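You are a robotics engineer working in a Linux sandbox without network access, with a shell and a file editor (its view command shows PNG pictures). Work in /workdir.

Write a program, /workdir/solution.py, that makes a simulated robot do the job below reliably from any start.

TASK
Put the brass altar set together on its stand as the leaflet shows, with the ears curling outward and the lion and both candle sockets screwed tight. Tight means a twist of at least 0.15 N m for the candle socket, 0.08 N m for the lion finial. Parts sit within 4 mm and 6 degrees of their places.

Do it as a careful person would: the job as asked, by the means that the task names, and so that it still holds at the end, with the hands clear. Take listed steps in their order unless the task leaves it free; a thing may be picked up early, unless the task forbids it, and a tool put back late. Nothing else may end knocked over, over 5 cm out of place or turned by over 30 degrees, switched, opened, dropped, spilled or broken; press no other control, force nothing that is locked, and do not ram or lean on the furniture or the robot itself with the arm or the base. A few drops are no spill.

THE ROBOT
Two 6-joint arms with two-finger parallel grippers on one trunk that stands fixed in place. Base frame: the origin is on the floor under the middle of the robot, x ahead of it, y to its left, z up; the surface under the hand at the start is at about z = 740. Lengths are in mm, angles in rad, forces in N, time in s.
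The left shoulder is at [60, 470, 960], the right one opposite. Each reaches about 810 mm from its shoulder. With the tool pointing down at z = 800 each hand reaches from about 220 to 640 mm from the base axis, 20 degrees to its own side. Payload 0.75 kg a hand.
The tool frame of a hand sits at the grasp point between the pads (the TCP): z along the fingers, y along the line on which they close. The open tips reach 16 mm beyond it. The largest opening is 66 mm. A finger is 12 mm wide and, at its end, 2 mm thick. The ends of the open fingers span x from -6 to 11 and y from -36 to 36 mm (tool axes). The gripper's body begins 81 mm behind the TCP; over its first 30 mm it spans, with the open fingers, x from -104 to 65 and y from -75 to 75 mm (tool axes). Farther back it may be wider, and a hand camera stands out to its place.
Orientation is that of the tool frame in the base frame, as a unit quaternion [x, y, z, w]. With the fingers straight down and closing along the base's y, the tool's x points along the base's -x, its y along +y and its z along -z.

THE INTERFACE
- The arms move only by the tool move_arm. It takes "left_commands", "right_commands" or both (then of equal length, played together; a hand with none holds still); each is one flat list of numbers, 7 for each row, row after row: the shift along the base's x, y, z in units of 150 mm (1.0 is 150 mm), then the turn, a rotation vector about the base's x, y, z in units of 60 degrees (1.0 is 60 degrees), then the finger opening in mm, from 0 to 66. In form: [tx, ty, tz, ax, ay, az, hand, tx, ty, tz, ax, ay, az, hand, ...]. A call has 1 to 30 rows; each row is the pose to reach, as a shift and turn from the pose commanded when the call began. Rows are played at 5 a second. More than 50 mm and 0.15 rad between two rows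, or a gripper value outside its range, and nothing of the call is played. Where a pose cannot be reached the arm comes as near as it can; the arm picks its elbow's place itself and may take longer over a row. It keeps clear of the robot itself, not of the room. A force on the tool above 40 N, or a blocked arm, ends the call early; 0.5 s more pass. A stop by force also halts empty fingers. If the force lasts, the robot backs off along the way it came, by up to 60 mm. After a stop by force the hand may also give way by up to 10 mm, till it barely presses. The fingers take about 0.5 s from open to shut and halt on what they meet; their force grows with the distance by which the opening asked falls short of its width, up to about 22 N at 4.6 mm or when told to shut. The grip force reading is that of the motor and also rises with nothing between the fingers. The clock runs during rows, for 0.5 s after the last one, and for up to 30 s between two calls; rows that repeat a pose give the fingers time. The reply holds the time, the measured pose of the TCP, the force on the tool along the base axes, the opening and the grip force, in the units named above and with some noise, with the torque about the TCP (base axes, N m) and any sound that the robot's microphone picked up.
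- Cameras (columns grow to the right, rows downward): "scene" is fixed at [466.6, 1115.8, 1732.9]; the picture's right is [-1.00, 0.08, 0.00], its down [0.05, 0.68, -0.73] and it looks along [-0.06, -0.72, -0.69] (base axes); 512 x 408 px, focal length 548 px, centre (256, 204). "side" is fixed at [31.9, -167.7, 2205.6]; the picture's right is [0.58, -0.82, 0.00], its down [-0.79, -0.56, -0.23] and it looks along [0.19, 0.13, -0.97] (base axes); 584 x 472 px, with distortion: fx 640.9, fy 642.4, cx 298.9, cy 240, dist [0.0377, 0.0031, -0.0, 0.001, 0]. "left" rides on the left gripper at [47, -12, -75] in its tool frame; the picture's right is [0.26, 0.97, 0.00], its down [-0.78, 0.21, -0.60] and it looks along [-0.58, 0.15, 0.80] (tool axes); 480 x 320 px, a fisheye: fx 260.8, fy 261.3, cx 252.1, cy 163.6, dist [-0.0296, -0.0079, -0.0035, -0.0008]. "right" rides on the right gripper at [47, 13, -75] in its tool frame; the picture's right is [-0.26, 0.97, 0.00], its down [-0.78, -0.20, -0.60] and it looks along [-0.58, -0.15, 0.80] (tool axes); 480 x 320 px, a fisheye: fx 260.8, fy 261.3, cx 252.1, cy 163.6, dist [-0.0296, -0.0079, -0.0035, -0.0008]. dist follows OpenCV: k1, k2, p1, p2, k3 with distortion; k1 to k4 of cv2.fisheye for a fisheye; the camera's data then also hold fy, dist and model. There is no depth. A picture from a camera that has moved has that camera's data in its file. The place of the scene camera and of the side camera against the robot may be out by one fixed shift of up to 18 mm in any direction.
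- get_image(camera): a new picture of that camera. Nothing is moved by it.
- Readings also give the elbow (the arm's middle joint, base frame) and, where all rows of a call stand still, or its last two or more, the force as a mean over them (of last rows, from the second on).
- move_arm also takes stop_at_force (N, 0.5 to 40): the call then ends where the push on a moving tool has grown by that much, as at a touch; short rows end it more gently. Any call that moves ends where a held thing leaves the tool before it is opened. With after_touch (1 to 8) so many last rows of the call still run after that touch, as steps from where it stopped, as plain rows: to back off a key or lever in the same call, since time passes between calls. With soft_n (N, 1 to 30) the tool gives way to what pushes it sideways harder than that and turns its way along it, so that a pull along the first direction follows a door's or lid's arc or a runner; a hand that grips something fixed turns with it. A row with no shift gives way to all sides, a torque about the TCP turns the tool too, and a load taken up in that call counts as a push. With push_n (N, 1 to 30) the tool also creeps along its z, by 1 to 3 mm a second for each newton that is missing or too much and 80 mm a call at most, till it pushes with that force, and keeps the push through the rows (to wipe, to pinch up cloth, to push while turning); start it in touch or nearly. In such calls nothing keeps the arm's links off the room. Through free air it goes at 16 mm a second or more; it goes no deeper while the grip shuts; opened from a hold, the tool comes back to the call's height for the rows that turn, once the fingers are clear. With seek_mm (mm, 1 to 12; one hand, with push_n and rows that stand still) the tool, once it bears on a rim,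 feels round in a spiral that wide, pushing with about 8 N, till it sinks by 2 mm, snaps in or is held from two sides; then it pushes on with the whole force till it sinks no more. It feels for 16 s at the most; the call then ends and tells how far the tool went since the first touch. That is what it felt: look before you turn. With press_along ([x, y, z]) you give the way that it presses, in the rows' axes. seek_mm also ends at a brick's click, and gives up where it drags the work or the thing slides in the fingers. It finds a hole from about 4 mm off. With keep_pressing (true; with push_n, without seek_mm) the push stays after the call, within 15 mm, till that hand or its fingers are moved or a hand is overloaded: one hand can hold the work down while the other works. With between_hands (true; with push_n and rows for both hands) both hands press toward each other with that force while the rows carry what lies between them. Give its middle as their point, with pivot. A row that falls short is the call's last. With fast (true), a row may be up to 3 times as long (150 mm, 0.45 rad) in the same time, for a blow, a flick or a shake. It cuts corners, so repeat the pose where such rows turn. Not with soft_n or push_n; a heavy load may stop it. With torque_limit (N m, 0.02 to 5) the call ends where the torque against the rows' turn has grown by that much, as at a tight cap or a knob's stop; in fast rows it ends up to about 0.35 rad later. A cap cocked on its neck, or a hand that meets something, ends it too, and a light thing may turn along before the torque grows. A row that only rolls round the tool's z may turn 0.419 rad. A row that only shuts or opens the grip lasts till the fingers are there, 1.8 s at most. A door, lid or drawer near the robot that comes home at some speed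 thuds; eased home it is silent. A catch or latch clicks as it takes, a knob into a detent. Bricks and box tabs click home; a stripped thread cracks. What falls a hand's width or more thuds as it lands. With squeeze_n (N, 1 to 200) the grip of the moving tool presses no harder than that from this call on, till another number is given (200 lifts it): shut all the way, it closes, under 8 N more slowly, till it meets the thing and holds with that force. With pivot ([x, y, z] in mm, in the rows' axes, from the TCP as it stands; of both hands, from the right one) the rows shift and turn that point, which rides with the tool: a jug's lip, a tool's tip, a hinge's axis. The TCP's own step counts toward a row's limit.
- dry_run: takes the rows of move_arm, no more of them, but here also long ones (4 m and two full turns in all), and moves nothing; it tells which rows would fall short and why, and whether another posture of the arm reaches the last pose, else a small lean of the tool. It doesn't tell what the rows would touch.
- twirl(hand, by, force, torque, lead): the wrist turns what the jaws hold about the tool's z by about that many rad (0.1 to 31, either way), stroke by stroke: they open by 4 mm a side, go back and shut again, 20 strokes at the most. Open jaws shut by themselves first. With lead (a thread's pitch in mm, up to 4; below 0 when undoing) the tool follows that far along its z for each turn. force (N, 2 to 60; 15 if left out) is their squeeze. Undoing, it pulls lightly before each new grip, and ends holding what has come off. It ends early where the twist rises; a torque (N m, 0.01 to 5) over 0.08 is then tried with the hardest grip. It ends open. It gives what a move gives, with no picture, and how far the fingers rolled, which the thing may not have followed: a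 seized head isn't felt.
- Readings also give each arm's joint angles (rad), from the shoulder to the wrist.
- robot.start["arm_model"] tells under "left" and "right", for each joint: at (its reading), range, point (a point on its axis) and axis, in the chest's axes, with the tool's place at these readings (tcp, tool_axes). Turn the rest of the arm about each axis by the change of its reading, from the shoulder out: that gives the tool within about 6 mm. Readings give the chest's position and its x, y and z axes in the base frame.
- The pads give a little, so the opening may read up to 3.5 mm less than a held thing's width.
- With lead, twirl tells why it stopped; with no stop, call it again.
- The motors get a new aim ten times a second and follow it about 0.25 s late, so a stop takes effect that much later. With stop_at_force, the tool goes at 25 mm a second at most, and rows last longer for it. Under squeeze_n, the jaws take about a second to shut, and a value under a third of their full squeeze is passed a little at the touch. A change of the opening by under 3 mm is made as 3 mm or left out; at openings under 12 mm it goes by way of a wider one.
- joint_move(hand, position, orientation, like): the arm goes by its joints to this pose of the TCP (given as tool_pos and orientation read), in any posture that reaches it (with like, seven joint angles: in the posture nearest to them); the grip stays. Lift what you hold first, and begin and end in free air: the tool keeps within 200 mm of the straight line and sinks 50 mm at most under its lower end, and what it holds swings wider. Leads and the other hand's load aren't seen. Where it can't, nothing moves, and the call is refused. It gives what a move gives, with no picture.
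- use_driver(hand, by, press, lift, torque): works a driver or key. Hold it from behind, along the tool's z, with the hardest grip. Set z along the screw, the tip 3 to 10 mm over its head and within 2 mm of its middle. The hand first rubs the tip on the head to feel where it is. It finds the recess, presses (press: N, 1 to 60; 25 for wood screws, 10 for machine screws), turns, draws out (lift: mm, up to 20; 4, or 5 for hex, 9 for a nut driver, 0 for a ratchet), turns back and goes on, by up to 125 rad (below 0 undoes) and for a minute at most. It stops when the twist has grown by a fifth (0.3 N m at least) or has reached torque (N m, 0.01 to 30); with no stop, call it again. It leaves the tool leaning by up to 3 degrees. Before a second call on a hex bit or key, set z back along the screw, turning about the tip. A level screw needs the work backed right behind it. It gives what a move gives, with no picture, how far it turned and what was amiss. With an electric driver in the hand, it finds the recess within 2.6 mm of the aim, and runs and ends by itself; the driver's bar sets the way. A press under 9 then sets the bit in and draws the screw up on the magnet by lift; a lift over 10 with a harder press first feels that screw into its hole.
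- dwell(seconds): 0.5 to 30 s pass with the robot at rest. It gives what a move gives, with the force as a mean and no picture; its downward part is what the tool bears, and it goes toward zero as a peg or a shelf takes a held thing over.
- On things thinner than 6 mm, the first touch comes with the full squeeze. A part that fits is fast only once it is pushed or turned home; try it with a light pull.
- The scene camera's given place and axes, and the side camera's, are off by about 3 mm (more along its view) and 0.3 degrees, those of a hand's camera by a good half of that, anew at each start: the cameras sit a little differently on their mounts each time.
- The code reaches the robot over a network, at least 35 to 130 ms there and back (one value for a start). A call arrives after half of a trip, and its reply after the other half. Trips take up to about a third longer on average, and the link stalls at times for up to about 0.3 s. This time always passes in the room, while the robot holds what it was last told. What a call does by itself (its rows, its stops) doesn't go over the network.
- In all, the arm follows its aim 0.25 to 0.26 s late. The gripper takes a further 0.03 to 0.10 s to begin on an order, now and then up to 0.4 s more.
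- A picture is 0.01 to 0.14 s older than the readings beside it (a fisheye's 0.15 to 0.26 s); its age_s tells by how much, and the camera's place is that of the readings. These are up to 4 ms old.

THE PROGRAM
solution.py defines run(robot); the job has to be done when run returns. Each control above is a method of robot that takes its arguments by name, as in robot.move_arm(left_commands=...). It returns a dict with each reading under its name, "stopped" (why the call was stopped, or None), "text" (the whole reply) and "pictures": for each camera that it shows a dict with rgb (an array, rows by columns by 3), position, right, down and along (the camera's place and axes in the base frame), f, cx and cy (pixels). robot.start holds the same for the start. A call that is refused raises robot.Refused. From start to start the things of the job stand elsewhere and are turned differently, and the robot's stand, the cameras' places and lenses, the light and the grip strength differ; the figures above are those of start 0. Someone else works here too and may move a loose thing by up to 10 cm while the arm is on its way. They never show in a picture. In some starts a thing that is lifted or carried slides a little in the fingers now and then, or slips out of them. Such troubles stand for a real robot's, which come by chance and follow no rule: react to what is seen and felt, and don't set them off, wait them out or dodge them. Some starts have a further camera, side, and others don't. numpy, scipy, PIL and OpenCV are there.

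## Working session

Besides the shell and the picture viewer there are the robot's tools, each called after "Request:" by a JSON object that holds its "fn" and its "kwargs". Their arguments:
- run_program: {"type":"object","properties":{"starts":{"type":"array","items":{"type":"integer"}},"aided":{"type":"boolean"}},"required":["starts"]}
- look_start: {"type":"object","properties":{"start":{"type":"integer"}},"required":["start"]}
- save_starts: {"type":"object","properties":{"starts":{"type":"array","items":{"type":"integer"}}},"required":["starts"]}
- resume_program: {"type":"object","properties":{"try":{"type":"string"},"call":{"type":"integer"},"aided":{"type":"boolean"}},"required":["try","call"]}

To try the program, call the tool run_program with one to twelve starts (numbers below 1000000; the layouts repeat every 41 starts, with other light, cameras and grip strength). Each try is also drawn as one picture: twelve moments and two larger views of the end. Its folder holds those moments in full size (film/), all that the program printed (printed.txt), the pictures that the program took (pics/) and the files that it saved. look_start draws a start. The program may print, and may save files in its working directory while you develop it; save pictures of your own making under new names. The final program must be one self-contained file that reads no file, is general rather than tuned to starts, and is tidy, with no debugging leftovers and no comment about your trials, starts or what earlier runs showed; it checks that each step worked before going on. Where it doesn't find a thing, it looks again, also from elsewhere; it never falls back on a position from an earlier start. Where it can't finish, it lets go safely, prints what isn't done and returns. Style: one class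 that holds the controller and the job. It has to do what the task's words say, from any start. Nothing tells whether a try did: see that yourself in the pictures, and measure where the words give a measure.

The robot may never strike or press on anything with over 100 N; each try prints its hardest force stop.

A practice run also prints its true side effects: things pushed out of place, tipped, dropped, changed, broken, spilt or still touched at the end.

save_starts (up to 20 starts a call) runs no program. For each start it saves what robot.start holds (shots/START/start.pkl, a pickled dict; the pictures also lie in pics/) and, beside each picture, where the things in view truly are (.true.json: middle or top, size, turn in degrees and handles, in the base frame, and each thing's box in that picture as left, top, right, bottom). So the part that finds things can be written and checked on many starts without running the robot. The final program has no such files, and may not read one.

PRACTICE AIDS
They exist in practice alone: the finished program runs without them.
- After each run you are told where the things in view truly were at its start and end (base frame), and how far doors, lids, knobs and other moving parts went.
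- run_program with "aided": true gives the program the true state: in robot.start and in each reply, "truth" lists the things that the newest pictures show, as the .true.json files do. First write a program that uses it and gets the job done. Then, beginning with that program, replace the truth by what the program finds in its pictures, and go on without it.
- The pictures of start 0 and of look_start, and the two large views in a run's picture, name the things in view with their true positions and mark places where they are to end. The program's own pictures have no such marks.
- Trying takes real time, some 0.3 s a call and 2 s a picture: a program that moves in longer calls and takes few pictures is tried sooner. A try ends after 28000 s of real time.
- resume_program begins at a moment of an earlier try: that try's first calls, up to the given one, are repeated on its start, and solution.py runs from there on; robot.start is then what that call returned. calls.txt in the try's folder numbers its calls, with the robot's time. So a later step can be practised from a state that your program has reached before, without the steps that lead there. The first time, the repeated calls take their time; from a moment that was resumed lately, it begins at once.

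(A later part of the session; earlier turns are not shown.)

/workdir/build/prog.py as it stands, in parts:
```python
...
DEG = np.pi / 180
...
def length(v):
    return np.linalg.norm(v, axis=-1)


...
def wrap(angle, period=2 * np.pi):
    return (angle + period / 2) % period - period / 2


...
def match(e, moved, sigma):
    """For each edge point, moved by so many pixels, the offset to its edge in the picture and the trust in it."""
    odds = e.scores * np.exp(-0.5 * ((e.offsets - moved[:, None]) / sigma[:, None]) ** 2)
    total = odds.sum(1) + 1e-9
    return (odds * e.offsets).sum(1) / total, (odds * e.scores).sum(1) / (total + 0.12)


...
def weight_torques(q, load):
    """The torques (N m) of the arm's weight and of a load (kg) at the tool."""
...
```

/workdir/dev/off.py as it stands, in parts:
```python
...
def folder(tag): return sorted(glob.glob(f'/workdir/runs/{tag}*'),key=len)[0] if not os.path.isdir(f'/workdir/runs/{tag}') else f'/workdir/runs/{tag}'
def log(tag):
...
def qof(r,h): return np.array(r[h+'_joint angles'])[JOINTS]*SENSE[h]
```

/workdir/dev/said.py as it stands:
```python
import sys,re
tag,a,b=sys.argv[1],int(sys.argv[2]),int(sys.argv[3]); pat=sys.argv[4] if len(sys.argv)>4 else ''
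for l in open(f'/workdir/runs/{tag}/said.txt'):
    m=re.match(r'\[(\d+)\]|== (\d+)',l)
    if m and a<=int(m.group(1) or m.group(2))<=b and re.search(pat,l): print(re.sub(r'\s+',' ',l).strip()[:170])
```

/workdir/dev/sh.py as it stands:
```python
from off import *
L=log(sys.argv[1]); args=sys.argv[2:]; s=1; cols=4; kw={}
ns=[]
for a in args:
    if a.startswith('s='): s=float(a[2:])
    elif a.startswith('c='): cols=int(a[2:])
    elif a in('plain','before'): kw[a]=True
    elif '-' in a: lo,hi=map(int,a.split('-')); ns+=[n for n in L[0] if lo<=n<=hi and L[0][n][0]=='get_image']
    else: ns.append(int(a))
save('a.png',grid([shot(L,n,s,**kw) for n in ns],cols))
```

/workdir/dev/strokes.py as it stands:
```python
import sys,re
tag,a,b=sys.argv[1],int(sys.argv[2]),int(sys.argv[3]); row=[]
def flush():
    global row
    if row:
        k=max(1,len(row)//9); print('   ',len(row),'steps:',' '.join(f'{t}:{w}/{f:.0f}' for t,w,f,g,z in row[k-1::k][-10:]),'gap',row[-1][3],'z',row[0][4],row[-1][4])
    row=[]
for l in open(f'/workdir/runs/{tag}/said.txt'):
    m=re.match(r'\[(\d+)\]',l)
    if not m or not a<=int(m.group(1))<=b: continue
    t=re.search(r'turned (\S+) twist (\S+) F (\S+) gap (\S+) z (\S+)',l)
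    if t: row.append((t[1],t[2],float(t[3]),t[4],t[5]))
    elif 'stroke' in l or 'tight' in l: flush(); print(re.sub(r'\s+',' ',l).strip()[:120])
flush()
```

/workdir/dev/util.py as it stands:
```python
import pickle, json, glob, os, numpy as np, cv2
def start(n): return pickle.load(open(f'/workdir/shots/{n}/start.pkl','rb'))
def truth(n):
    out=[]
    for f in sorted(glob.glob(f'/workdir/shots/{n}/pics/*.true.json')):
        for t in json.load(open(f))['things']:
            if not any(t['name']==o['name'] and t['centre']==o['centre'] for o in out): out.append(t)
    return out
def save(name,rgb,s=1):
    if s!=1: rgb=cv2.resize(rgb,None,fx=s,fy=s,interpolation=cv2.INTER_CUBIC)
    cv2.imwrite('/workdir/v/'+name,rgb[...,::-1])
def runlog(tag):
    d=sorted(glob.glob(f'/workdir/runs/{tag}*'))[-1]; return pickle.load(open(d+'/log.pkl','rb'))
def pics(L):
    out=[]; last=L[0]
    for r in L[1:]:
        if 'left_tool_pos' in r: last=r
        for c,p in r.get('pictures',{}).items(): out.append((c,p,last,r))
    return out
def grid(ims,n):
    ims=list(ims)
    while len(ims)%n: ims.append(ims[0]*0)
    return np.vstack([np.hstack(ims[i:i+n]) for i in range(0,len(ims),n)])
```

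View /workdir/v/a.png

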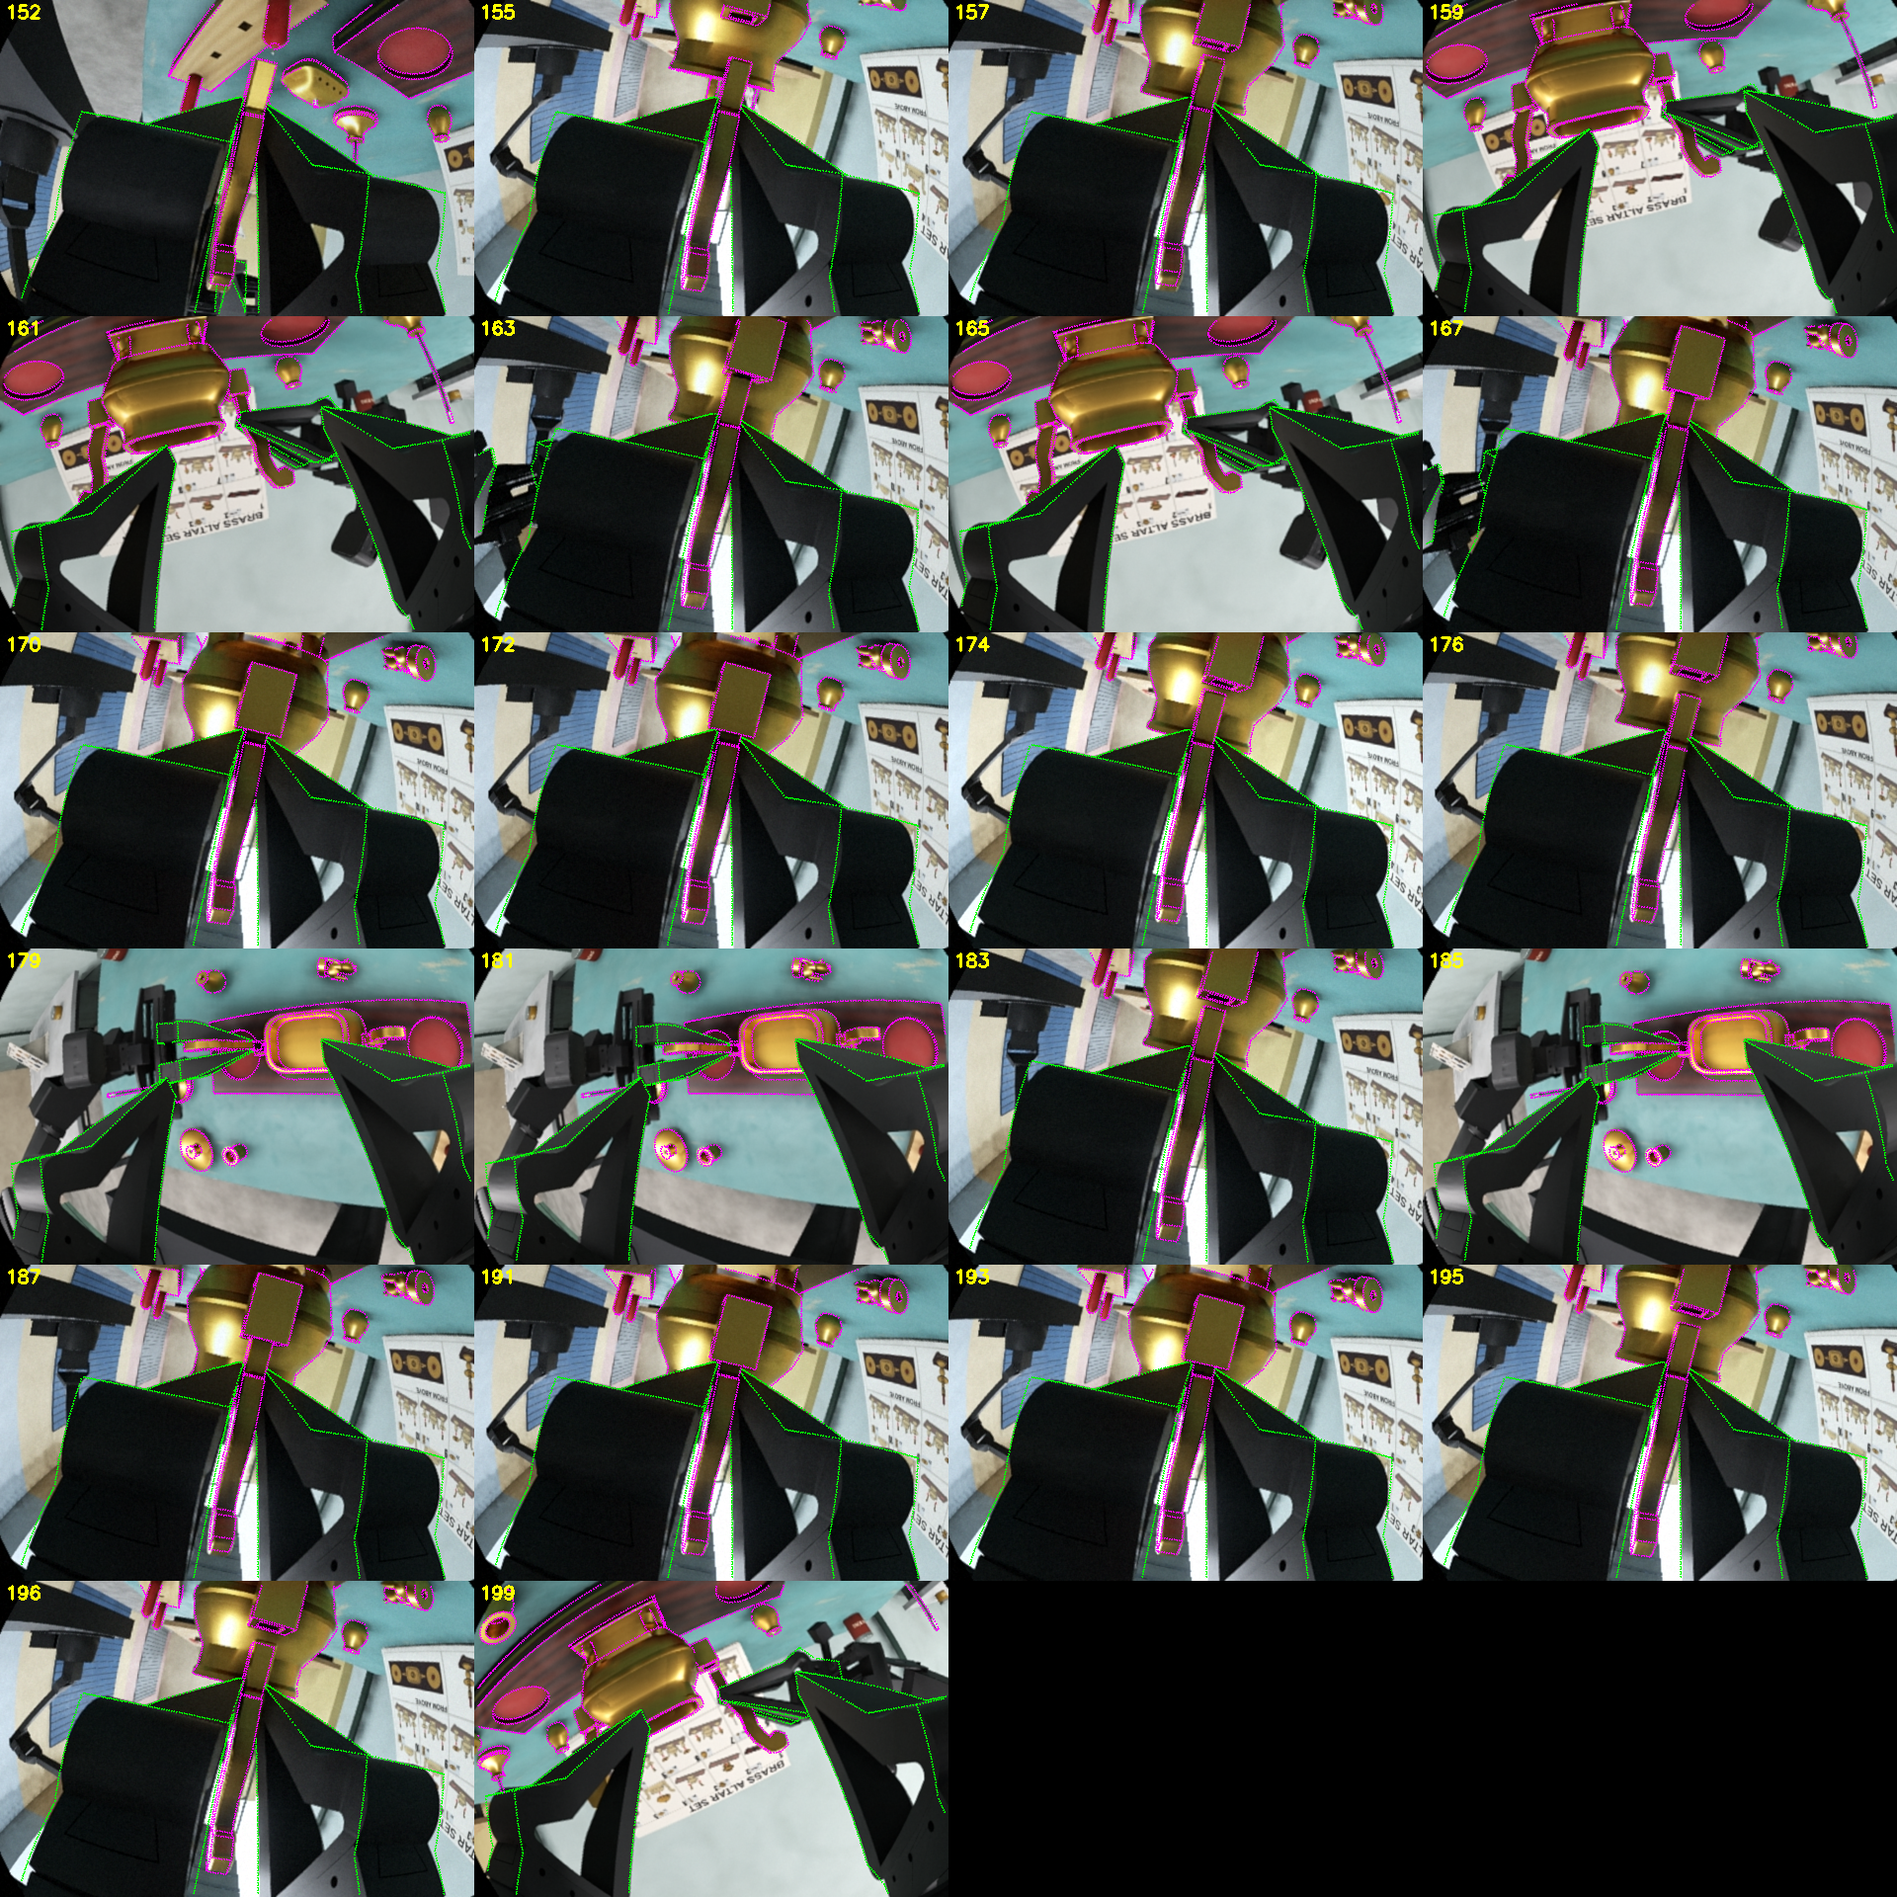

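```bash
cd /workdir/dev; export OMP_NUM_THREADS=1; python - <<'E'
from off import *
calls,seen=log('024_start21')
for n in range(1003,1056):
    name,k,r=calls[n]
    if name=='get_image' or 'right_commands' not in k: continue
    tr=r.get('truth') or []
    f=[(t['name'].split()[-1][:4],*t['centre'],t.get('tilt')) for t in tr if t['name'] in('altar candle','candlestick foot') and t['centre'][1]>0]
    print(n,r.get('right_tool_pos')[2],r.get('right_ft_force')[2],f, 'tau',weight_torques(qof(r,'right'),0)[1].round(1))
print(qof(r,'right')/DEG)
E
python sh.py 024_start21 1006 1008 1011 1013 1015 1046 s=1 c=3
```

```text
1003 1005.8 1.0 [('foot', 399.0, 130.0, 846.0, 0), ('cand', 400.0, 129.0, 990.0, 1)] tau 8.5
1005 1008.7 0.7 [('foot', 399.0, 130.0, 846.0, 0), ('cand', 399.0, 130.0, 992.0, 1)] tau 8.5
1007 996.9 6.3 [('foot', 399.0, 130.0, 846.0, 1), ('cand', 400.0, 132.0, 981.0, 1)] tau 8.6
1010 996.4 6.7 [('foot', 400.0, 132.0, 847.0, 1), ('cand', 401.0, 134.0, 980.0, 1)] tau 8.6
1012 994.4 7.8 [('foot', 400.0, 132.0, 847.0, 2), ('cand', 402.0, 134.0, 978.0, 1)] tau 8.6
1014 995.0 -8.8 [('foot', 400.0, 128.0, 846.0, 1), ('cand', 402.0, 130.0, 978.0, 3)] tau 8.7
1016 995.2 -2.2 [('foot', 400.0, 129.0, 846.0, 1), ('cand', 402.0, 131.0, 978.0, 2)] tau 8.7
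1017 1014.5 -10.0 [('foot', 399.0, 126.0, 865.0, 1), ('cand', 400.0, 129.0, 997.0, 4)] tau 8.7
1018 1002.1 -3.5 [('foot', 399.0, 127.0, 852.0, 2), ('cand', 402.0, 131.0, 985.0, 3)] tau 8.7
1020 1002.0 -3.7 [('foot', 399.0, 128.0, 852.0, 2), ('cand', 401.0, 132.0, 985.0, 2)] tau 8.7
1021 1002.0 -6.6 [('foot', 399.0, 127.0, 852.0, 2), ('cand', 401.0, 131.0, 985.0, 2)] tau 8.7
1025 1015.8 -1.6 [('foot', 399.0, 130.0, 846.0, 0), ('cand', 402.0, 131.0, 999.0, 0)] tau 8.6
1026 1060.4 -3.1 [('foot', 399.0, 130.0, 846.0, 0), ('cand', 403.0, 133.0, 1044.0, 2)] tau 8.6
1028 1025.7 2.7 [('foot', 399.0, 130.0, 846.0, 0), ('cand', 402.0, 132.0, 1009.0, 1)] tau 8.7
1030 1022.1 2.2 [('foot', 399.0, 130.0, 846.0, 0), ('cand', 402.0, 132.0, 1006.0, 1)] tau 8.6
1031 1060.9 -3.5 [('foot', 399.0, 130.0, 846.0, 0), ('cand', 403.0, 132.0, 1045.0, 1)] tau 8.6
1032 1027.1 1.8 [('foot', 399.0, 130.0, 846.0, 0), ('cand', 401.0, 131.0, 1011.0, 1)] tau 8.6
1034 1011.6 0.8 [('foot', 399.0, 130.0, 846.0, 0), ('cand', 400.0, 132.0, 995.0, 1)] tau 8.6
1035 1012.4 -2.5 [('foot', 399.0, 130.0, 846.0, 0), ('cand', 400.0, 132.0, 996.0, 1)] tau 8.6
1040 1007.9 0.0 [('foot', 399.0, 130.0, 846.0, 0), ('cand', 399.0, 130.0, 991.0, 2)] tau 8.6
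1042 995.8 5.1 [('foot', 399.0, 130.0, 846.0, 1), ('cand', 400.0, 132.0, 979.0, 1)] tau 8.6
1045 991.3 8.7 [('foot', 400.0, 131.0, 847.0, 1), ('cand', 401.0, 133.0, 975.0, 1)] tau 8.6
1047 991.7 2.9 [('foot', 400.0, 132.0, 847.0, 2), ('cand', 403.0, 135.0, 975.0, 1)] tau 8.7
1049 997.5 -9.4 [('foot', 399.0, 129.0, 852.0, 1), ('cand', 402.0, 131.0, 980.0, 3)] tau 8.8
1051 997.1 -5.0 [('foot', 401.0, 130.0, 851.0, 1), ('cand', 403.0, 133.0, 980.0, 3)] tau 8.8
1052 1018.0 -7.9 [('foot', 401.0, 129.0, 872.0, 1), ('cand', 403.0, 131.0, 1001.0, 4)] tau 8.8
1053 1002.1 -7.6 [('foot', 413.0, 112.0, 854.0, 2), ('cand', 419.0, 114.0, 985.0, 7)] tau 8.8
1054 1001.2 0.4 [('foot', 389.0, 132.0, 853.0, 3), ('cand', 401.0, 126.0, 984.0, 13)] tau 8.8
1055 1003.7 -3.4 [('foot', 393.0, 119.0, 855.0, 6), ('cand', 406.0, 107.0, 986.0, 15)] tau 8.7
[  61.71   45.61   36.9   -11.69   63.88 -134.19]
```

```bash
cd /workdir/dev; export OMP_NUM_THREADS=1; for s in 0 2 3 19 21; do echo start $s; n=$(grep -m1 '^== .* candle' ../runs/024_start$s/said.txt | awk '{print $2}'); python said.py 024_start$s $n 3000 'lowered|left off|checked' | head -9; done
```

```text
start 0
[1202] lowered off [-0.34 0.31 0.33 -0.56 0.05 11.79] F [-0.29 -0.74 5.76] proof 0.89
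[1205] lowered off [-0.46 0.59 0.3 -0.1 -0.01 0.98] F [1.44 1.2 8.7 ] proof 0.89
[1208] left off [-0.33 0.42 0.3 -0.17 0.02 -0.02] F [-0.16 -0.58 -2.72] proof 0.85
[1229] lowered off [ 0.32 -0.61 0.45 0.37 0.6 12.03] F [0.48 0.99 6.84] proof 0.87
[1232] lowered off [ 0.76 -1.53 0.18 0.54 0.41 5.67] F [-1.68 -0.05 9.51] proof 0.83
[1234] lowered off [ 0.92 -1.52 0.05 0.07 0.01 1.37] F [-2.63 1.4 10.76] proof 0.85
[1237] left off [ 2.83 -3.86 0.06 0.66 0.47 -0.33] F [ 0.07 -0.58 -3.17] proof 1.07
start 2
[982] lowered off [-0.12 -0.78 0.03 0.58 -0.14 10.37] F [-0.17 0.66 4.87] proof 0.76
[985] lowered off [ 0.07 -0.2 -0.12 -0.03 -0.27 0.34] F [-4.63 -4.72 3.41] proof 0.69
[988] left off [ 0.23 -0.18 -0.12 0.14 -0.1 0.05] F [-5.52 -6.55 -3.65] proof 0.83
[1008] lowered off [0.1 0. 0.09 0.16 0.11 9.97] F [ 0.99 -1.24 8.02] proof 0.82
[1011] lowered off [ 0. -0.11 0.34 0.99 0.01 1.04] F [0.28 0.55 9.64] proof 0.77
[1014] left off [ 0.05 -0.65 0.36 0.7 -0.34 0.14] F [-0.31 -0.04 -3.56] proof 0.97
start 3
[1026] lowered off [-0.19 0.39 -0.06 0.05 0.21 10.7 ] F [ 0.35 -0.27 7.58] proof 0.8
[1029] lowered off [-0.19 0.28 -0.07 0.38 0.57 1.89] F [-1.08 -0.04 8.09] proof 0.72
[1032] left off [ 0.06 -0.49 -0.06 -0.16 0.32 0.13] F [-0.23 0.23 -3.11] proof 0.93
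[1051] lowered off [ 0.52 -1.01 0.03 0.97 0.48 12.34] F [5.09 6.93 3.96] proof 0.93
[1054] lowered off [ 0.63 -0.94 0.17 1.16 0.73 2.86] F [-0.41 0.41 7.39] proof 0.92
[1057] left off [-0.22 0.33 0.15 1.12 0.47 0.28] F [-6.3 -7.37 -3.84] proof 0.88
start 19
[903] lowered off [-0.12 -0.28 0.05 0.51 -0.05 9.96] F [-1.76 -2.54 3.69] proof 0.72
[906] lowered off [ 0.01 -0.77 0.44 0.72 0.21 2.88] F [0.49 0.64 8.61] proof 0.69
[909] left off [-0.22 -1.08 0.45 0.42 -0.21 0.11] F [-5.28 -7.42 -3.72] proof 0.7
[933] lowered off [ 0.09 0.06 0.06 0.03 -0.23 11.57] F [ 3.12 -1.72 6.28] proof 0.64
[936] lowered off [ 0.65 0.3 0.05 0.59 -0.35 5.6 ] F [-0.76 1.12 9.03] proof 0.64
[938] lowered off [ 1.14 0.42 0.05 0.68 -0.01 1.12] F [-2.21 1.02 11.62] proof 0.68
[941] left off [ 1.99 1.11 0.06 -0.05 0.62 -0.09] F [ 0.3 0.04 -3.13] proof 0.91
start 21
[977] lowered off [-0.29 -0.08 0.11 0.15 -0.64 9. ] F [3.58 2.64 7.46] proof 0.87
[980] lowered off [-0.42 -0.22 0.25 0.13 -1.1 1.53] F [ 1.87 1.65 11.47] proof 0.88
[983] left off [-0.34 -0.44 0.26 0.12 -0.78 0.15] F [-5.82 -5.39 -3.34] proof 0.84
[1008] lowered off [ 1.28 0.34 -0.09 0.13 0.88 12.57] F [1.22 2.68 6.21] proof 0.97
[1011] lowered off [ 1.81 0.83 0.16 -2.04 2.22 12.5 ] F [-2.63 -4.45 6.87] proof 0.95
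[1013] lowered off [ 1.87 0.69 0.33 -2.14 2.73 10.12] F [-1.4 -1.34 8.78] proof 0.95
[1043] lowered off [ 0.69 0.14 0.05 -0.19 0.22 11.16] F [0.03 1.62 6.28] proof 0.82
[1046] lowered off [ 1.62 0.5 0.2 -0.55 0.61 6.98] F [2.43 5.64 8.7 ] proof 0.87
[1048] lowered off [ 1.65 0.46 0.06 -1.49 1.68 7.31] F [-5.28 -9.9 3.74] proof 0.85
```

```bash
cd /workdir/dev; export OMP_NUM_THREADS=1; for s in 19 2; do echo start $s; grep -n '^== .* socket\|screw ' ../runs/024_start$s/said.txt | cut -c1-80; done; python strokes.py 024_start19 560 900 | cut -c1-200 | tail -42
```

```text
start 19
71:[203] screw left pitch 0.0 span 325
214:== 522 t=1186 cpu=120 socket
225:== 550 t=1243 cpu=126 socket
226:[550] screw left pitch 0.0 span 325
328:== 698 t=1558 cpu=131 socket
342:== 731 t=1623 cpu=135 socket
343:[731] screw right pitch 0.0 span 325
start 2
91:[247] screw left pitch 0.0 span 325
227:== 561 t=1237 cpu=141 socket
238:== 588 t=1294 cpu=147 socket
239:[588] screw left pitch 0.0 span 325
412:== 817 t=1712 cpu=152 socket
425:== 846 t=1767 cpu=157 socket
426:[846] screw right pitch 15.0 span 150
[564] stroke off [ 0.62 -0.43 3.17] yaw 0 total 325 proof 0.87
    2 steps: 180:-0.01/5 325:-0.02/6 gap 26.7 z 30.4 28.8
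[573] stroke off [ 0.73 -0.29 2.38] yaw 0 total 650 proof 0.87
    2 steps: 180:-0.03/5 325:-0.02/5 gap 25.9 z 29.6 28.8
[582] stroke off [ 0.71 -0.34 1.48] yaw 0 total 975 proof 0.86
    2 steps: 180:0.03/6 325:0.01/6 gap 26.2 z 31.1 30.4
[592] stroke off [ 0.7 -0.29 0.74] yaw 0 total 1300 proof 0.87
    14 steps: 163:0.18/10 166:0.16/11 169:0.18/14 171:0.21/16 173:0.25/15 176:0.12/14 178:0.23/17 181:0.36/17 183:0.29/17 185:0.32/17 gap 26.2 z 31.0 29.7
[613] stroke off [ 0.84 -0. 0.46] yaw 0 total 1485 proof 0.69
    20 steps: 6:0.11/4 13:0.17/7 18:0.16/10 25:0.15/14 31:0.13/12 37:0.18/14 43:0.21/14 49:0.2/14 54:0.31/16 60:0.28/19 gap 25.7 z 29.0 27.8
[640] stroke off [0.89 0.14 0.37] yaw 0 total 1545 proof 0.83
    11 steps: 7:0.12/6 10:0.1/6 13:0.1/10 17:0.1/8 20:0.14/9 23:0.12/10 26:0.14/12 29:0.08/13 32:0.14/11 36:0.14/14 gap 25.9 z 30.4 24.2
[658] stroke off [0.99 0.15 0.4 ] yaw 0 total 1580 proof 0.83
    13 steps: 55:0.2/7 57:0.25/10 59:0.22/11 61:0.22/12 63:0.23/14 66:0.2/12 67:0.19/14 70:0.29/13 71:0.33/14 73:0.25/15 gap 25.9 z 30.4 29.5
[678] stroke off [ 1.39 -0.14 0.38] yaw 0 total 1653 proof 0.76
    13 steps: 12:0.21/8 15:0.25/11 17:0.2/12 20:0.19/14 23:0.17/14 26:0.22/15 28:0.23/16 31:0.31/13 33:0.33/16 36:0.31/16 gap 25.9 z 30.2 28.1
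[698] tight total 1689 off [ 1.08 -0.37 0.3 ] yaw 0
    2 steps: 180:-0.01/6 325:-0.03/8 gap 25.9 z 30.1 29.5
[745] stroke off [0.42 0.06 3.34] yaw -105 total 325 proof 0.82
    2 steps: 180:-0.01/6 325:0.01/9 gap 26.2 z 31.1 30.7
[754] stroke off [0.42 0.17 2.58] yaw -105 total 650 proof 0.84
    2 steps: 179:0.01/6 325:0.03/9 gap 26.2 z 30.6 30.1
[763] stroke off [0.28 0.04 1.86] yaw -105 total 974 proof 0.83
    2 steps: 180:-0.03/4 325:-0.0/2 gap 25.9 z 29.7 29.3
[772] stroke off [0.45 0.03 1.03] yaw -105 total 1299 proof 0.83
    30 steps: 153:0.06/3 162:0.17/6 170:0.24/10 178:0.22/16 186:0.2/16 194:0.16/17 202:0.29/13 210:0.23/13 218:0.22/16 227:0.26/16 gap 25.9 z 30.5 28.0
[808] stroke off [0.32 0.79 0.59] yaw -105 total 1526 proof 0.73
    17 steps: 25:0.19/11 28:0.25/13 31:0.25/15 34:0.19/13 37:0.07/13 40:0.28/17 42:0.22/18 45:0.37/21 48:0.29/22 50:0.34/20 gap 26.2 z 32.6 28.6
[832] stroke off [0.52 0.69 0.63] yaw -105 total 1576 proof 0.74
    23 steps: 14:0.05/3 154:0.1/4 159:0.17/9 164:0.16/14 169:0.2/16 173:0.13/14 178:0.31/18 183:0.28/14 187:0.23/16 191:0.31/18 gap 25.9 z 32.0 29.2
[861] stroke off [0.73 0.42 0.28] yaw -105 total 1770 proof 0.73
    15 steps: 18:0.2/11 21:0.17/7 24:0.22/8 27:0.17/12 30:0.09/14 33:0.18/18 35:0.24/17 38:0.42/24 40:0.42/20 43:0.43/21 gap 25.7 z 29.6 29.1
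[883] tight total 1813 off [-0.01 0.4 0.42] yaw -105
```

```bash
cd /workdir/dev; export OMP_NUM_THREADS=1; cat > thr.py <<'E'
from off import *
tag=sys.argv[1]
calls,seen=log(tag)
said={}
for l in open(folder(tag)+'/said.txt'):
    m=re.match(r'\[(\d+)\] turned (\S+) twist (\S+) F (\S+) gap (\S+) z (\S+)',l)
    if m: said[int(m[1])]=[float(x) for x in m.groups()[1:]]
rows=[]
for n in sorted(said):
    tr=calls[n][2].get('truth') or []
    so=[t for t in tr if t['name']=='candle socket']; 
    r=calls[n][2]; h='left' if 'left_commands' in calls[n][1] else 'right'
    for s in so:
        if length(np.array(s['centre'][:2])-r[h+'_tool_pos'][:2])<45 and r[h+'_tool_pos'][2]>925:
            f=[t for t in tr if t['name']=='candlestick foot' and length(np.array(t['centre'][:2])-s['centre'][:2])<10]
            if f: rows.append((n,s['yaw'],f[0]['yaw'],*said[n][:3],s['centre'][2]))
out=[]
for n,a,b,t,w,F,z in rows[:int(sys.argv[2])]: out.append(f'{t:.0f}:rel{wrap(a-b,360):.0f} ft{b:.0f} {w:.2f}/{F:.0f}')
print(' | '.join(out))
E
python thr.py 024_start19 70; echo; python thr.py 024_start11 90
```

```text
180:rel74 ft-81 0.01/4 | 325:rel-71 ft-81 -0.06/6 | 180:rel110 ft-82 -0.01/5 | 325:rel-38 ft-82 -0.02/6 | 180:rel138 ft-83 -0.03/5 | 325:rel-7 ft-83 -0.02/5 | 180:rel175 ft-85 0.03/6 | 325:rel31 ft-86 0.01/6 | 153:rel-122 ft-85 -0.21/-1 | 156:rel-123 ft-87 0.16/8 | 159:rel-124 ft-89 0.12/8 | 161:rel-125 ft-90 0.14/11 | 163:rel-126 ft-92 0.18/10 | 166:rel-126 ft-94 0.16/11 | 169:rel-128 ft-95 0.18/14 | 171:rel-129 ft-96 0.21/16 | 173:rel-129 ft-98 0.25/15 | 176:rel-130 ft-100 0.12/14 | 178:rel-130 ft-102 0.23/17 | 181:rel-132 ft-102 0.36/17 | 183:rel-134 ft-102 0.29/17 | 185:rel-134 ft-103 0.32/17 | 3:rel-135 ft-105 0.15/3 | 6:rel-135 ft-108 0.11/4 | 9:rel-135 ft-111 0.14/10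 | 13:rel-136 ft-113 0.17/7 | 16:rel-135 ft-116 0.16/10 | 18:rel-136 ft-118 0.16/10 | 22:rel-136 ft-121 0.18/13 | 25:rel-136 ft-124 0.15/14 | 28:rel-135 ft-127 0.18/14 | 31:rel-136 ft-129 0.13/12 | 34:rel-136 ft-132 0.25/15 | 37:rel-136 ft-135 0.18/14 | 40:rel-136 ft-138 0.21/15 | 43:rel-136 ft-141 0.21/14 | 46:rel-137 ft-143 0.19/15 | 49:rel-137 ft-146 0.20/14 | 52:rel-137 ft-148 0.24/16 | 54:rel-136 ft-151 0.31/16 | 57:rel-137 ft-153 0.27/20 | 60:rel-137 ft-156 0.28/19 | 3:rel-137 ft-159 0.09/4 | 7:rel-137 ft-162 0.12/6 | 10:rel-138 ft-165 0.10/6 | 13:rel-137 ft-168 0.10/10 | 17:rel-137 ft-169 0.10/8 | 20:rel-138 ft-169 0.14/9 | 23:rel-137 ft-170 0.12/10 | 26:rel-138 ft-170 0.14/12 | 29:rel-138 ft-171 0.08/13 | 32:rel-138 ft-171 0.14/11 | 36:rel-138 ft-171 0.14/14 | 48:rel-138 ft143 -0.21/1 | 50:rel-138 ft141 0.12/2 | 53:rel-137 ft138 0.21/5 | 55:rel-137 ft136 0.20/7 | 57:rel-138 ft135 0.25/10 | 59:rel-138 ft133 0.22/11 | 61:rel-138 ft131 0.22/12 | 63:rel-138 ft129 0.23/14 | 66:rel-139 ft127 0.20/12 | 67:rel-138 ft125 0.19/14 | 70:rel-138 ft123 0.29/13 | 71:rel-139 ft122 0.33/14 | 73:rel-139 ft120 0.25/15 | 3:rel-139 ft117 0.18/2 | 6:rel-139 ft114 0.15/6 | 9:rel-139 ft112 0.15/8 | 12:rel-139 ft109 0.21/8

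100:rel18 ft-62 -0.03/2 | 100:rel-87 ft-62 0.00/4 | 100:rel170 ft-66 -0.10/3 | 100:rel59 ft-66 -0.07/-0 | 100:rel-47 ft-67 -0.11/1 | 100:rel-155 ft-67 0.02/4 | 100:rel97 ft-68 -0.01/2 | 100:rel-8 ft-69 -0.03/2 | 100:rel-118 ft-69 -0.09/2 | 62:rel173 ft-69 -0.13/0 | 65:rel170 ft-69 -0.10/5 | 68:rel167 ft-69 0.02/6 | 71:rel164 ft-69 0.05/5 | 100:rel135 ft-69 0.05/6 | 100:rel30 ft-71 0.04/3 | 82:rel-61 ft-71 -0.11/4 | 86:rel-65 ft-71 -0.08/7 | 89:rel-68 ft-71 0.10/6 | 92:rel-71 ft-72 0.05/8 | 96:rel-74 ft-72 0.08/7 | 99:rel-78 ft-71 0.07/9 | 61:rel-140 ft-71 -0.17/1 | 64:rel-142 ft-72 -0.01/7 | 67:rel-145 ft-72 -0.10/5 | 70:rel-149 ft-72 -0.08/6 | 99:rel-178 ft-72 -0.00/5 | 68:rel118 ft-71 -0.14/2 | 71:rel118 ft-74 0.01/6 | 74:rel118 ft-75 0.10/8 | 77:rel117 ft-75 0.11/6 | 79:rel116 ft-75 0.16/9 | 82:rel114 ft-75 0.10/13 | 85:rel114 ft-75 -0.05/12 | 11:rel114 ft-75 -0.08/1 | 14:rel114 ft-78 0.14/9 | 17:rel114 ft-79 0.20/12 | 21:rel113 ft-80 0.17/13 | 24:rel113 ft-80 0.14/13 | 42:rel110 ft-121 -0.17/1 | 45:rel110 ft-123 -0.08/8 | 48:rel111 ft-125 0.09/6 | 50:rel110 ft-125 0.20/10 | 53:rel108 ft-125 0.07/10 | 56:rel107 ft-125 0.21/11 | 58:rel106 ft-125 0.30/15 | 61:rel106 ft-126 0.17/16 | 7:rel106 ft-126 -0.09/0 | 10:rel106 ft-129 0.18/9 | 12:rel106 ft-130 0.23/10 | 15:rel106 ft-131 0.28/13 | 18:rel105 ft-132 0.09/14 | 21:rel105 ft-134 0.26/13 | 24:rel105 ft-136 0.18/16 | 27:rel104 ft-138 0.16/18 | 9:rel105 ft-138 -0.12/0 | 12:rel105 ft-138 0.07/8 | 15:rel104 ft-138 0.08/8 | 18:rel105 ft-139 0.16/9 | 21:rel105 ft-139 0.30/9 | 24:rel104 ft-139 0.18/13 | 62:rel104 ft179 -0.14/2 | 65:rel104 ft176 0.08/6 | 68:rel105 ft173 -0.00/5 | 71:rel105 ft171 0.10/6 | 74:rel104 ft170 0.13/7 | 77:rel104 ft169 0.19/10 | 79:rel104 ft167 0.17/13 | 82:rel104 ft164 0.12/16 | 7:rel104 ft162 -0.07/0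 | 10:rel104 ft159 0.12/7 | 13:rel104 ft157 0.21/11 | 15:rel104 ft156 0.24/14 | 18:rel104 ft154 0.18/14 | 20:rel103 ft152 0.22/15 | 23:rel103 ft152 0.22/15 | 25:rel103 ft142 -0.07/-1 | 28:rel103 ft142 0.32/8 | 30:rel103 ft141 0.25/11 | 33:rel103 ft140 0.27/12 | 3:rel103 ft137 0.10/5 | 6:rel103 ft134 -0.00/8 | 9:rel102 ft132 0.16/8 | 12:rel102 ft129 0.19/12 | 15:rel103 ft126 0.15/12 | 18:rel103 ft123 0.21/11 | 21:rel102 ft121 0.27/14 | 24:rel102 ft120 0.14/16 | 28:rel102 ft120 0.08/16 | 31:rel102 ft120 0.03/16 | 35:rel101 ft120 0.07/15
```

```bash
cd /workdir/dev; export OMP_NUM_THREADS=1; cat > thr2.py <<'E'
from off import *
for tag in sys.argv[1:]:
    calls,seen=log(tag)
    strokes=[]; kind=None
    for l in open(folder(tag)+'/said.txt'):
        if l.startswith('=='): kind=l.split()[-1]
        if ' screw ' in l: strokes.append(('new',kind,l.split('screw')[1].strip())); strokes.append([])
        if '] stroke ' in l: strokes.append([])
        m=re.match(r'\[(\d+)\] turned (\S+) twist (\S+) F (\S+) gap (\S+) z (\S+)',l)
        if m: strokes[-1].append([float(x) for x in m.groups()])
    out=''
    for s in strokes:
        if isinstance(s,tuple): print(out) if out else 0; out=f'{tag[4:]} {s[1]} {s[2]}:'; cnt=0; continue
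        if not s: continue
        s=np.array(s); n=int(s[-1,0]); r=calls[n][2]; h='left' if 'left_commands' in calls[n][1] else 'right'
        tr=r.get('truth') or []; rel=''
        for so in [t for t in tr if t['name']=='candle socket' and length(np.array(t['centre'][:2])-r[h+'_tool_pos'][:2])<45 and r[h+'_tool_pos'][2]>925]:
            f=[t for t in tr if t['name']=='candlestick foot' and length(np.array(t['centre'][:2])-so['centre'][:2])<10]
            if f: rel=f'r{wrap(so["yaw"]-f[0]["yaw"],360):.0f}'
        best=np.convolve(s[:,2],np.ones(3)/3,'valid').max() if len(s)>2 else s[:,2].mean()
        if best>0.09 or cnt: 
            cnt+=1
            if cnt<9: out+=f' [{s[-1,1]:.0f}° {best:.2f} F{s[:,3].max():.0f} dz{s[-1,5]-s[0,5]:.0f} {rel}]'
    print(out)
E
python thr2.py 024_start{0,2,3,11,13,15,19,21} | cut -c1-330
```

```text
start0 lion left pitch 0.0 span 325: [12° 0.33 F6 dz-0 ] [8° 0.31 F6 dz-1 ]
start0 socket right pitch 8.0 span 165: [156° 0.14 F18 dz-8 ] [26° 0.22 F16 dz-4 ] [46° 0.22 F19 dz-1 ] [164° 0.13 F4 dz0 ] [54° 0.25 F17 dz-2 ] [27° 0.15 F14 dz-3 ] [32° 0.10 F14 dz-3 ] [164° -0.04 F8 dz-0 ]
start0 socket right pitch 0.0 span 325: [63° 0.31 F25 dz-2 ] [39° 0.18 F16 dz-8 ] [106° 0.36 F24 dz-1 ] [27° 0.31 F17 dz-1 ]
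start0 socket left pitch 0.0 span 325: [169° 0.25 F15 dz-0 r-149] [32° 0.13 F14 dz-6 r-150] [36° 0.18 F15 dz-6 r-150] [53° 0.37 F22 dz-3 r-155] [74° 0.26 F17 dz-2 r-156] [41° 0.15 F14 dz-7 r-157] [204° 0.29 F17 dz-2 r-159] [24° 0.09 F14 dz-6 r-159]
start2 lion left pitch 0.0 span 325: [228° 0.13 F7 dz-0 ] [2° 0.58 F1 dz0 ]
start2 socket left pitch 0.0 span 325: [158° 0.27 F16 dz-3 r75] [66° 0.34 F16 dz-4 r71] [47° 0.30 F20 dz-8 r70] [59° 0.33 F23 dz-2 r68] [21° 0.13 F11 dz-7 r68] [45° 0.32 F23 dz-2 r67] [51° 0.30 F16 dz-6 r66] [36° 0.36 F20 dz-1 r65]
start2 socket right pitch 15.0 span 150: [149° 0.15 F23 dz-1 ] [29° 0.27 F18 dz-1 ] [35° 0.29 F16 dz-3 ]
start3 lion left pitch 0.0 span 325: [9° 0.31 F7 dz-0 ] [4° 0.52 F6 dz-0 ]
start3 socket left pitch 0.0 span 325: [202° 0.26 F17 dz-2 r-26] [51° 0.14 F14 dz-6 r-27] [54° 0.33 F20 dz-0 r-30] [51° 0.22 F17 dz-6 r-30] [253° 0.24 F17 dz-4 r-31] [91° 0.26 F21 dz-2 r-34] [62° 0.26 F19 dz-6 r-36] [39° 0.12 F12 dz-6 r-36]
start3 socket right pitch 25.0 span 150: [17° 0.28 F16 dz-1 ] [50° 0.26 F18 dz-1 ]
start11 lion left pitch 15.0 span 200: [61° 0.33 F11 dz-1 ] [8° 0.27 F10 dz0 ]
start11 socket left pitch 0.0 span 325: [188° 0.23 F16 dz-5 ] [52° 0.27 F15 dz-1 ] [43° 0.28 F17 dz-2 ]
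start11 socket left pitch 25.0 span 100: [85° 0.12 F13 dz-8 r114] [24° 0.17 F13 dz-2 r113] [61° 0.23 F16 dz-3 r106] [27° 0.23 F18 dz-3 r104] [24° 0.21 F13 dz-3 r104] [82° 0.16 F16 dz-1 r104] [23° 0.21 F15 dz-5 r103] [33° 0.28 F12 dz-2 r103]
start11 socket left pitch 25.0 span 105: [39° 0.23 F18 dz-6 r92] [40° 0.20 F18 dz-8 r91] [35° 0.19 F18 dz-5 r90] [104° 0.07 F8 dz-2 r89] [16° 0.19 F13 dz-1 r90] [104° 0.03 F6 dz0 r88] [29° 0.23 F18 dz-6 r88] [62° 0.21 F17 dz-17 r84]
start13 lion left pitch 15.0 span 160: [129° 0.26 F13 dz1 ] [105° -0.04 F9 dz-1 ] [149° 0.38 F10 dz-1 ] [4° 0.63 F11 dz-0 ]
start13 socket left pitch 0.0 span 325: [164° 0.23 F15 dz-6 r-107] [68° 0.20 F16 dz-5 r-108] [31° 0.11 F12 dz-7 r-108] [46° 0.33 F22 dz-1 r-114] [42° 0.27 F22 dz-8 r-117] [31° 0.17 F13 dz-6 r-117] [43° 0.11 F14 dz-7 r-117] [56° 0.17 F17 dz-7 r-117]
start13 socket right pitch 0.0 span 325: [171° 0.29 F18 dz-2 ] [27° 0.19 F14 dz-7 ] [67° 0.27 F17 dz-1 ] [22° 0.14 F12 dz-6 ] [54° 0.21 F15 dz-5 ] [60° 0.15 F15 dz-5 ] [44° 0.21 F13 dz-5 ] [39° 0.15 F16 dz-6 ]
start13 socket right pitch 0.0 span 325: [56° 0.21 F18 dz-7 ] [62° 0.19 F16 dz-4 ] [112° 0.10 F14 dz-5 ] [36° 0.11 F14 dz-6 ] [242° 0.14 F16 dz-6 ] [48° 0.14 F14 dz-6 ] [54° 0.37 F22 dz-1 ] [71° 0.26 F17 dz-7 ]
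start15 lion left pitch 35.0 span 110: [74° 0.20 F4 dz0 ] [110° -0.04 F4 dz0 ] [45° -0.02 F5 dz0 ] [110° 0.14 F4 dz0 ] [74° 0.27 F7 dz0 ] [110° -0.04 F4 dz0 ] [55° -0.04 F5 dz0 ] [110° -0.01 F3 dz0 ]
start15 socket left pitch 25.0 span 150: [149° 0.10 F10 dz-1 ] [20° 0.22 F14 dz-12 ] [12° 0.00 F-0 dz0 ] [12° 0.15 F10 dz-1 ] [13° 0.07 F8 dz-1 ] [18° 0.24 F12 dz-2 ] [7° -0.06 F0 dz0 ] [11° 0.09 F11 dz-1 ]
start15 socket left pitch 15.0 span 140: [21° 0.23 F15 dz-8 ] [29° 0.13 F19 dz-2 ] [140° -0.06 F1 dz0 ] [30° 0.24 F18 dz-1 ] [140° -0.11 F1 dz0 ] [122° 0.02 F6 dz-1 ] [33° 0.10 F12 dz-3 ] [139° 0.08 F10 dz-7 ]
start15 socket left pitch 15.0 span 140: [27° 0.17 F18 dz-10 ] [31° 0.15 F18 dz-2 ] [28° 0.15 F17 dz-2 ] [10° -0.08 F10 dz-1 ] [15° -0.18 F0 dz0 ] [30° -0.05 F9 dz-1 ] [58° 0.18 F18 dz-2 ] [140° -0.07 F0 dz0 ]
start19 lion left pitch 0.0 span 325: [16° 0.31 F12 dz-0 ] [2° 0.66 F8 dz0 ]
start19 socket left pitch 0.0 span 325: [185° 0.32 F17 dz-1 r-134] [60° 0.29 F20 dz-1 r-137] [36° 0.13 F14 dz-6 r-138] [73° 0.29 F15 dz-1 r-139] [36° 0.32 F16 dz-2 r-141]
start19 socket right pitch 0.0 span 325: [227° 0.29 F18 dz-2 ] [50° 0.33 F22 dz-4 ] [194° 0.30 F18 dz-3 ] [43° 0.42 F24 dz-0 ]
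start21 lion right pitch 15.0 span 145: [138° 0.15 F11 dz0 ] [50° 0.07 F5 dz0 ] [134° -0.13 F-0 dz0 ] [49° 0.06 F9 dz0 ] [61° 0.28 F13 dz-0 ] [52° 0.23 F14 dz-0 ] [72° 0.14 F8 dz0 ] [60° 0.40 F13 dz-0 ]
start21 socket left pitch 0.0 span 325: [209° 0.27 F18 dz-2 r147] [42° 0.28 F19 dz-6 r146] [43° 0.36 F20 dz-2 r142] [18° 0.31 F14 dz-3 r141]
start21 socket right pitch 0.0 span 325: [194° 0.29 F19 dz-3 ] [44° 0.35 F18 dz-2 ]
```

```bash
cd /workdir/dev; export OMP_NUM_THREADS=1; grep -h '\] tight' ../runs/024_start*/said.txt | grep -v 'total 1[4-9]' | head -0; for s in 0 2 3 11 13 15 19 21; do grep -m1 '\] tight' ../runs/024_start$s/said.txt | tr -s ' ' | tr '\n' ' '; python - <<E
from off import *
import glob
calls,_=log('024_start$s'); tr=calls[max(n for n in calls if calls[n][2].get('truth'))][2]['truth']
print([ (t['name'][-5:],t['yaw']) for t in calls[0][2]['truth'] if t['name'] in('altar stand',)])
E
done; n=$(grep -m1 -n 'screw left pitch 25' ../runs/024_start15/said.txt | cut -d: -f1); tail -n +$n ../runs/024_start15/said.txt | sed -n 30,100p | tr -s ' ' | cut -c1-100 | sed 's/turned/t/; s/twist/w/' | paste - - | head -40
```

```text
[330] tight total 2226 off [ 0.26 -0.12 0.1 ] yaw -10 [('stand', -93.0)]
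[335] tight total 2207 off [-0.04 -0.09 0.16] yaw -48 [('stand', -89.0)]
[313] tight total 2224 off [0.02 0.12 0.17] yaw -51 [('stand', -90.0)]
[311] tight total 2230 off [-0.6 0.19 -0.28] yaw -15 [('stand', 93.0)]
[393] tight total 2181 off [-0.7 -0.07 0.26] yaw 41 [('stand', -91.0)]
[507] tight total 2057 off [ 0.46 -0.34 -0.52] yaw -2 [('stand', -90.0)]
[294] tight total 2219 off [ 0.08 0.03 -0.13] yaw -21 [('stand', -90.0)]
[464] tight total 2252 off [ 0.42 0.34 -0.08] yaw 84 [('stand', -91.0)]
[818] stopped: stopped in row 23 (left hand): the torque grew by the amount asked; the commanded pos	[818] t 145 w -0.13 F 4.4 gap 25.8 z 27.9
[819] t 148 w -0.03 F 5.3 gap 25.8 z 27.9	[823] stroke off [ 0.42 -0.99 0.61] yaw 45 total 1344 proof 0.97
[825] gap 27.0 of 28 moved [-0.04 0.32 -0.14]	[826] stopped: stopped in row 4 (left hand): the torque grew by the amount asked; the commanded pose
[826] t 7 w 0.02 F 0.0 gap 26.2 z 28.5	[827] t 10 w 0.07 F 10.2 gap 26.2 z 28.8
[828] t 13 w 0.01 F 9.2 gap 26.2 z 28.8	[829] t 16 w 0.06 F 8.0 gap 26.2 z 28.9
[830] t 19 w -0.01 F 8.9 gap 26.2 z 28.8	[831] t 149 w 0.26 F 5.4 gap 26.2 z 27.9
[835] stroke off [ 0.28 -1.1 0.23] yaw 45 total 1493 proof 0.91	[838] gap 26.6 of 28 moved [ 0.16 -0.53 -0.18]
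[839] stopped: stopped in row 3 (left hand): the torque grew by the amount asked; the commanded pose	[839] t 7 w -0.03 F 0.1 gap 25.5 z 26.1
[840] t 10 w 0.23 F 8.1 gap 25.5 z 25.8	[841] t 12 w 0.19 F 11.2 gap 25.5 z 25.2
[842] t 15 w 0.22 F 12.8 gap 25.5 z 24.9	[843] t 17 w 0.24 F 14.3 gap 25.5 z 24.2
[844] t 20 w 0.19 F 10.0 gap 25.5 z 14.4	[848] stroke off [ 0.18 -1.39 0.35] yaw 45 total 1513 proof 0.89
[850] gap 28.1 of 28 moved [ 0.62 0.42 -0.12]	[851] stopped: stopped in row 4 (left hand): the torque grew by the amount asked; the commanded pose
[851] t 12 w -0.0 F -0.4 gap 25.5 z 25.3	[855] stroke off [ 0.53 -1.27 0.34] yaw 45 total 1533 proof 0.95
[857] gap 27.7 of 28 moved [ 0.49 1.2 -0.45]	[858] stopped: stopped in row 4 (left hand): the torque grew by the amount asked; the commanded pose
[858] t 7 w -0.1 F 0.1 gap 25.8 z 25.9	[859] t 9 w 0.27 F 6.9 gap 25.5 z 25.4
[860] t 12 w 0.28 F 10.4 gap 25.5 z 24.9	[864] stroke off [ 0.4 -1.5 0.35] yaw 45 total 1553 proof 0.95
[866] gap 27.7 of 28 moved [-0.21 0.32 0.02]	[867] stopped: stopped in row 4 (left hand): the torque grew by the amount asked; the commanded pose
[867] t 10 w -0.04 F 0.0 gap 25.5 z 25.6	[868] t 13 w 0.18 F 8.1 gap 25.5 z 24.8
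[872] stroke off [ 0.36 -1.31 0.29] yaw 45 total 1573 proof 0.95	[874] gap 27.7 of 28 moved [ 0.28 0.42 -0.26]
[875] stopped: stopped in row 4 (left hand): the torque grew by the amount asked; the commanded pose	[875] t 11 w -0.06 F 0.4 gap 25.8 z 25.6
[876] t 13 w 0.28 F 7.4 gap 25.5 z 25.3	[877] t 15 w 0.23 F 11.9 gap 25.5 z 25.1
[878] t 18 w 0.22 F 11.6 gap 25.8 z 23.4	[882] stroke off [ 0.35 -1.03 0.3 ] yaw 45 total 1593 proof 0.92
[885] gap 28.5 of 28 moved [0.11 0.25 0.04]	[886] stopped: stopped in row 4 (left hand): the torque grew by the amount asked; the commanded pose
[886] t 7 w -0.06 F 0.3 gap 25.5 z 25.3	[890] stroke off [ 0.43 -0.88 0.29] yaw 45 total 1613 proof 0.94
[893] gap 27.4 of 28 moved [-0.15 0.18 0.84]	[894] stopped: stopped in row 4 (left hand): the torque grew by the amount asked; the commanded pose
[894] t 6 w -0.1 F -0.6 gap 25.5 z 25.9	[895] t 8 w 0.21 F 8.6 gap 25.5 z 25.7
[896] t 11 w 0.16 F 11.1 gap 25.8 z 24.9	[900] stroke off [ 0.19 -1.09 0.28] yaw 45 total 1633 proof 0.95
[902] gap 27.7 of 28 moved [ 0.21 0.62 -0.1 ]	[903] stopped: stopped in row 4 (left hand): the torque grew by the amount asked; the commanded pose
[903] t 8 w -0.14 F 0.8 gap 25.8 z 26.6	[904] t 11 w 0.18 F 8.4 gap 25.5 z 26.1
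[905] t 14 w 0.22 F 11.9 gap 25.5 z 25.2	[909] stroke off [ 0.32 -0.94 0.3 ] yaw 45 total 1653 proof 0.92
[912] gap 27.7 of 28 moved [ 0.77 -0.11 -0.34]	[913] stopped: stopped in row 4 (left hand): the torque grew by the amount asked; the commanded pose
[913] t 8 w -0.08 F 0.0 gap 25.8 z 25.8	[914] t 10 w 0.24 F 8.4 gap 25.5 z 25.1
[915] t 13 w 0.22 F 11.1 gap 25.5 z 25.0	[916] t 16 w 0.24 F 12.4 gap 25.8 z 22.8
[920] stroke off [ 0.36 -0.89 0.23] yaw 45 total 1673 proof 0.97	[923] gap 28.1 of 28 moved [ 0.29 1.04 -0.14]
[924] stopped: stopped in row 4 (left hand): the torque grew by the amount asked; the commanded pose	[924] t 9 w -0.09 F 0.4 gap 25.5 z 25.6
[928] stroke off [ 0.49 -0.8 0.23] yaw 45 total 1693 proof 0.9	
```

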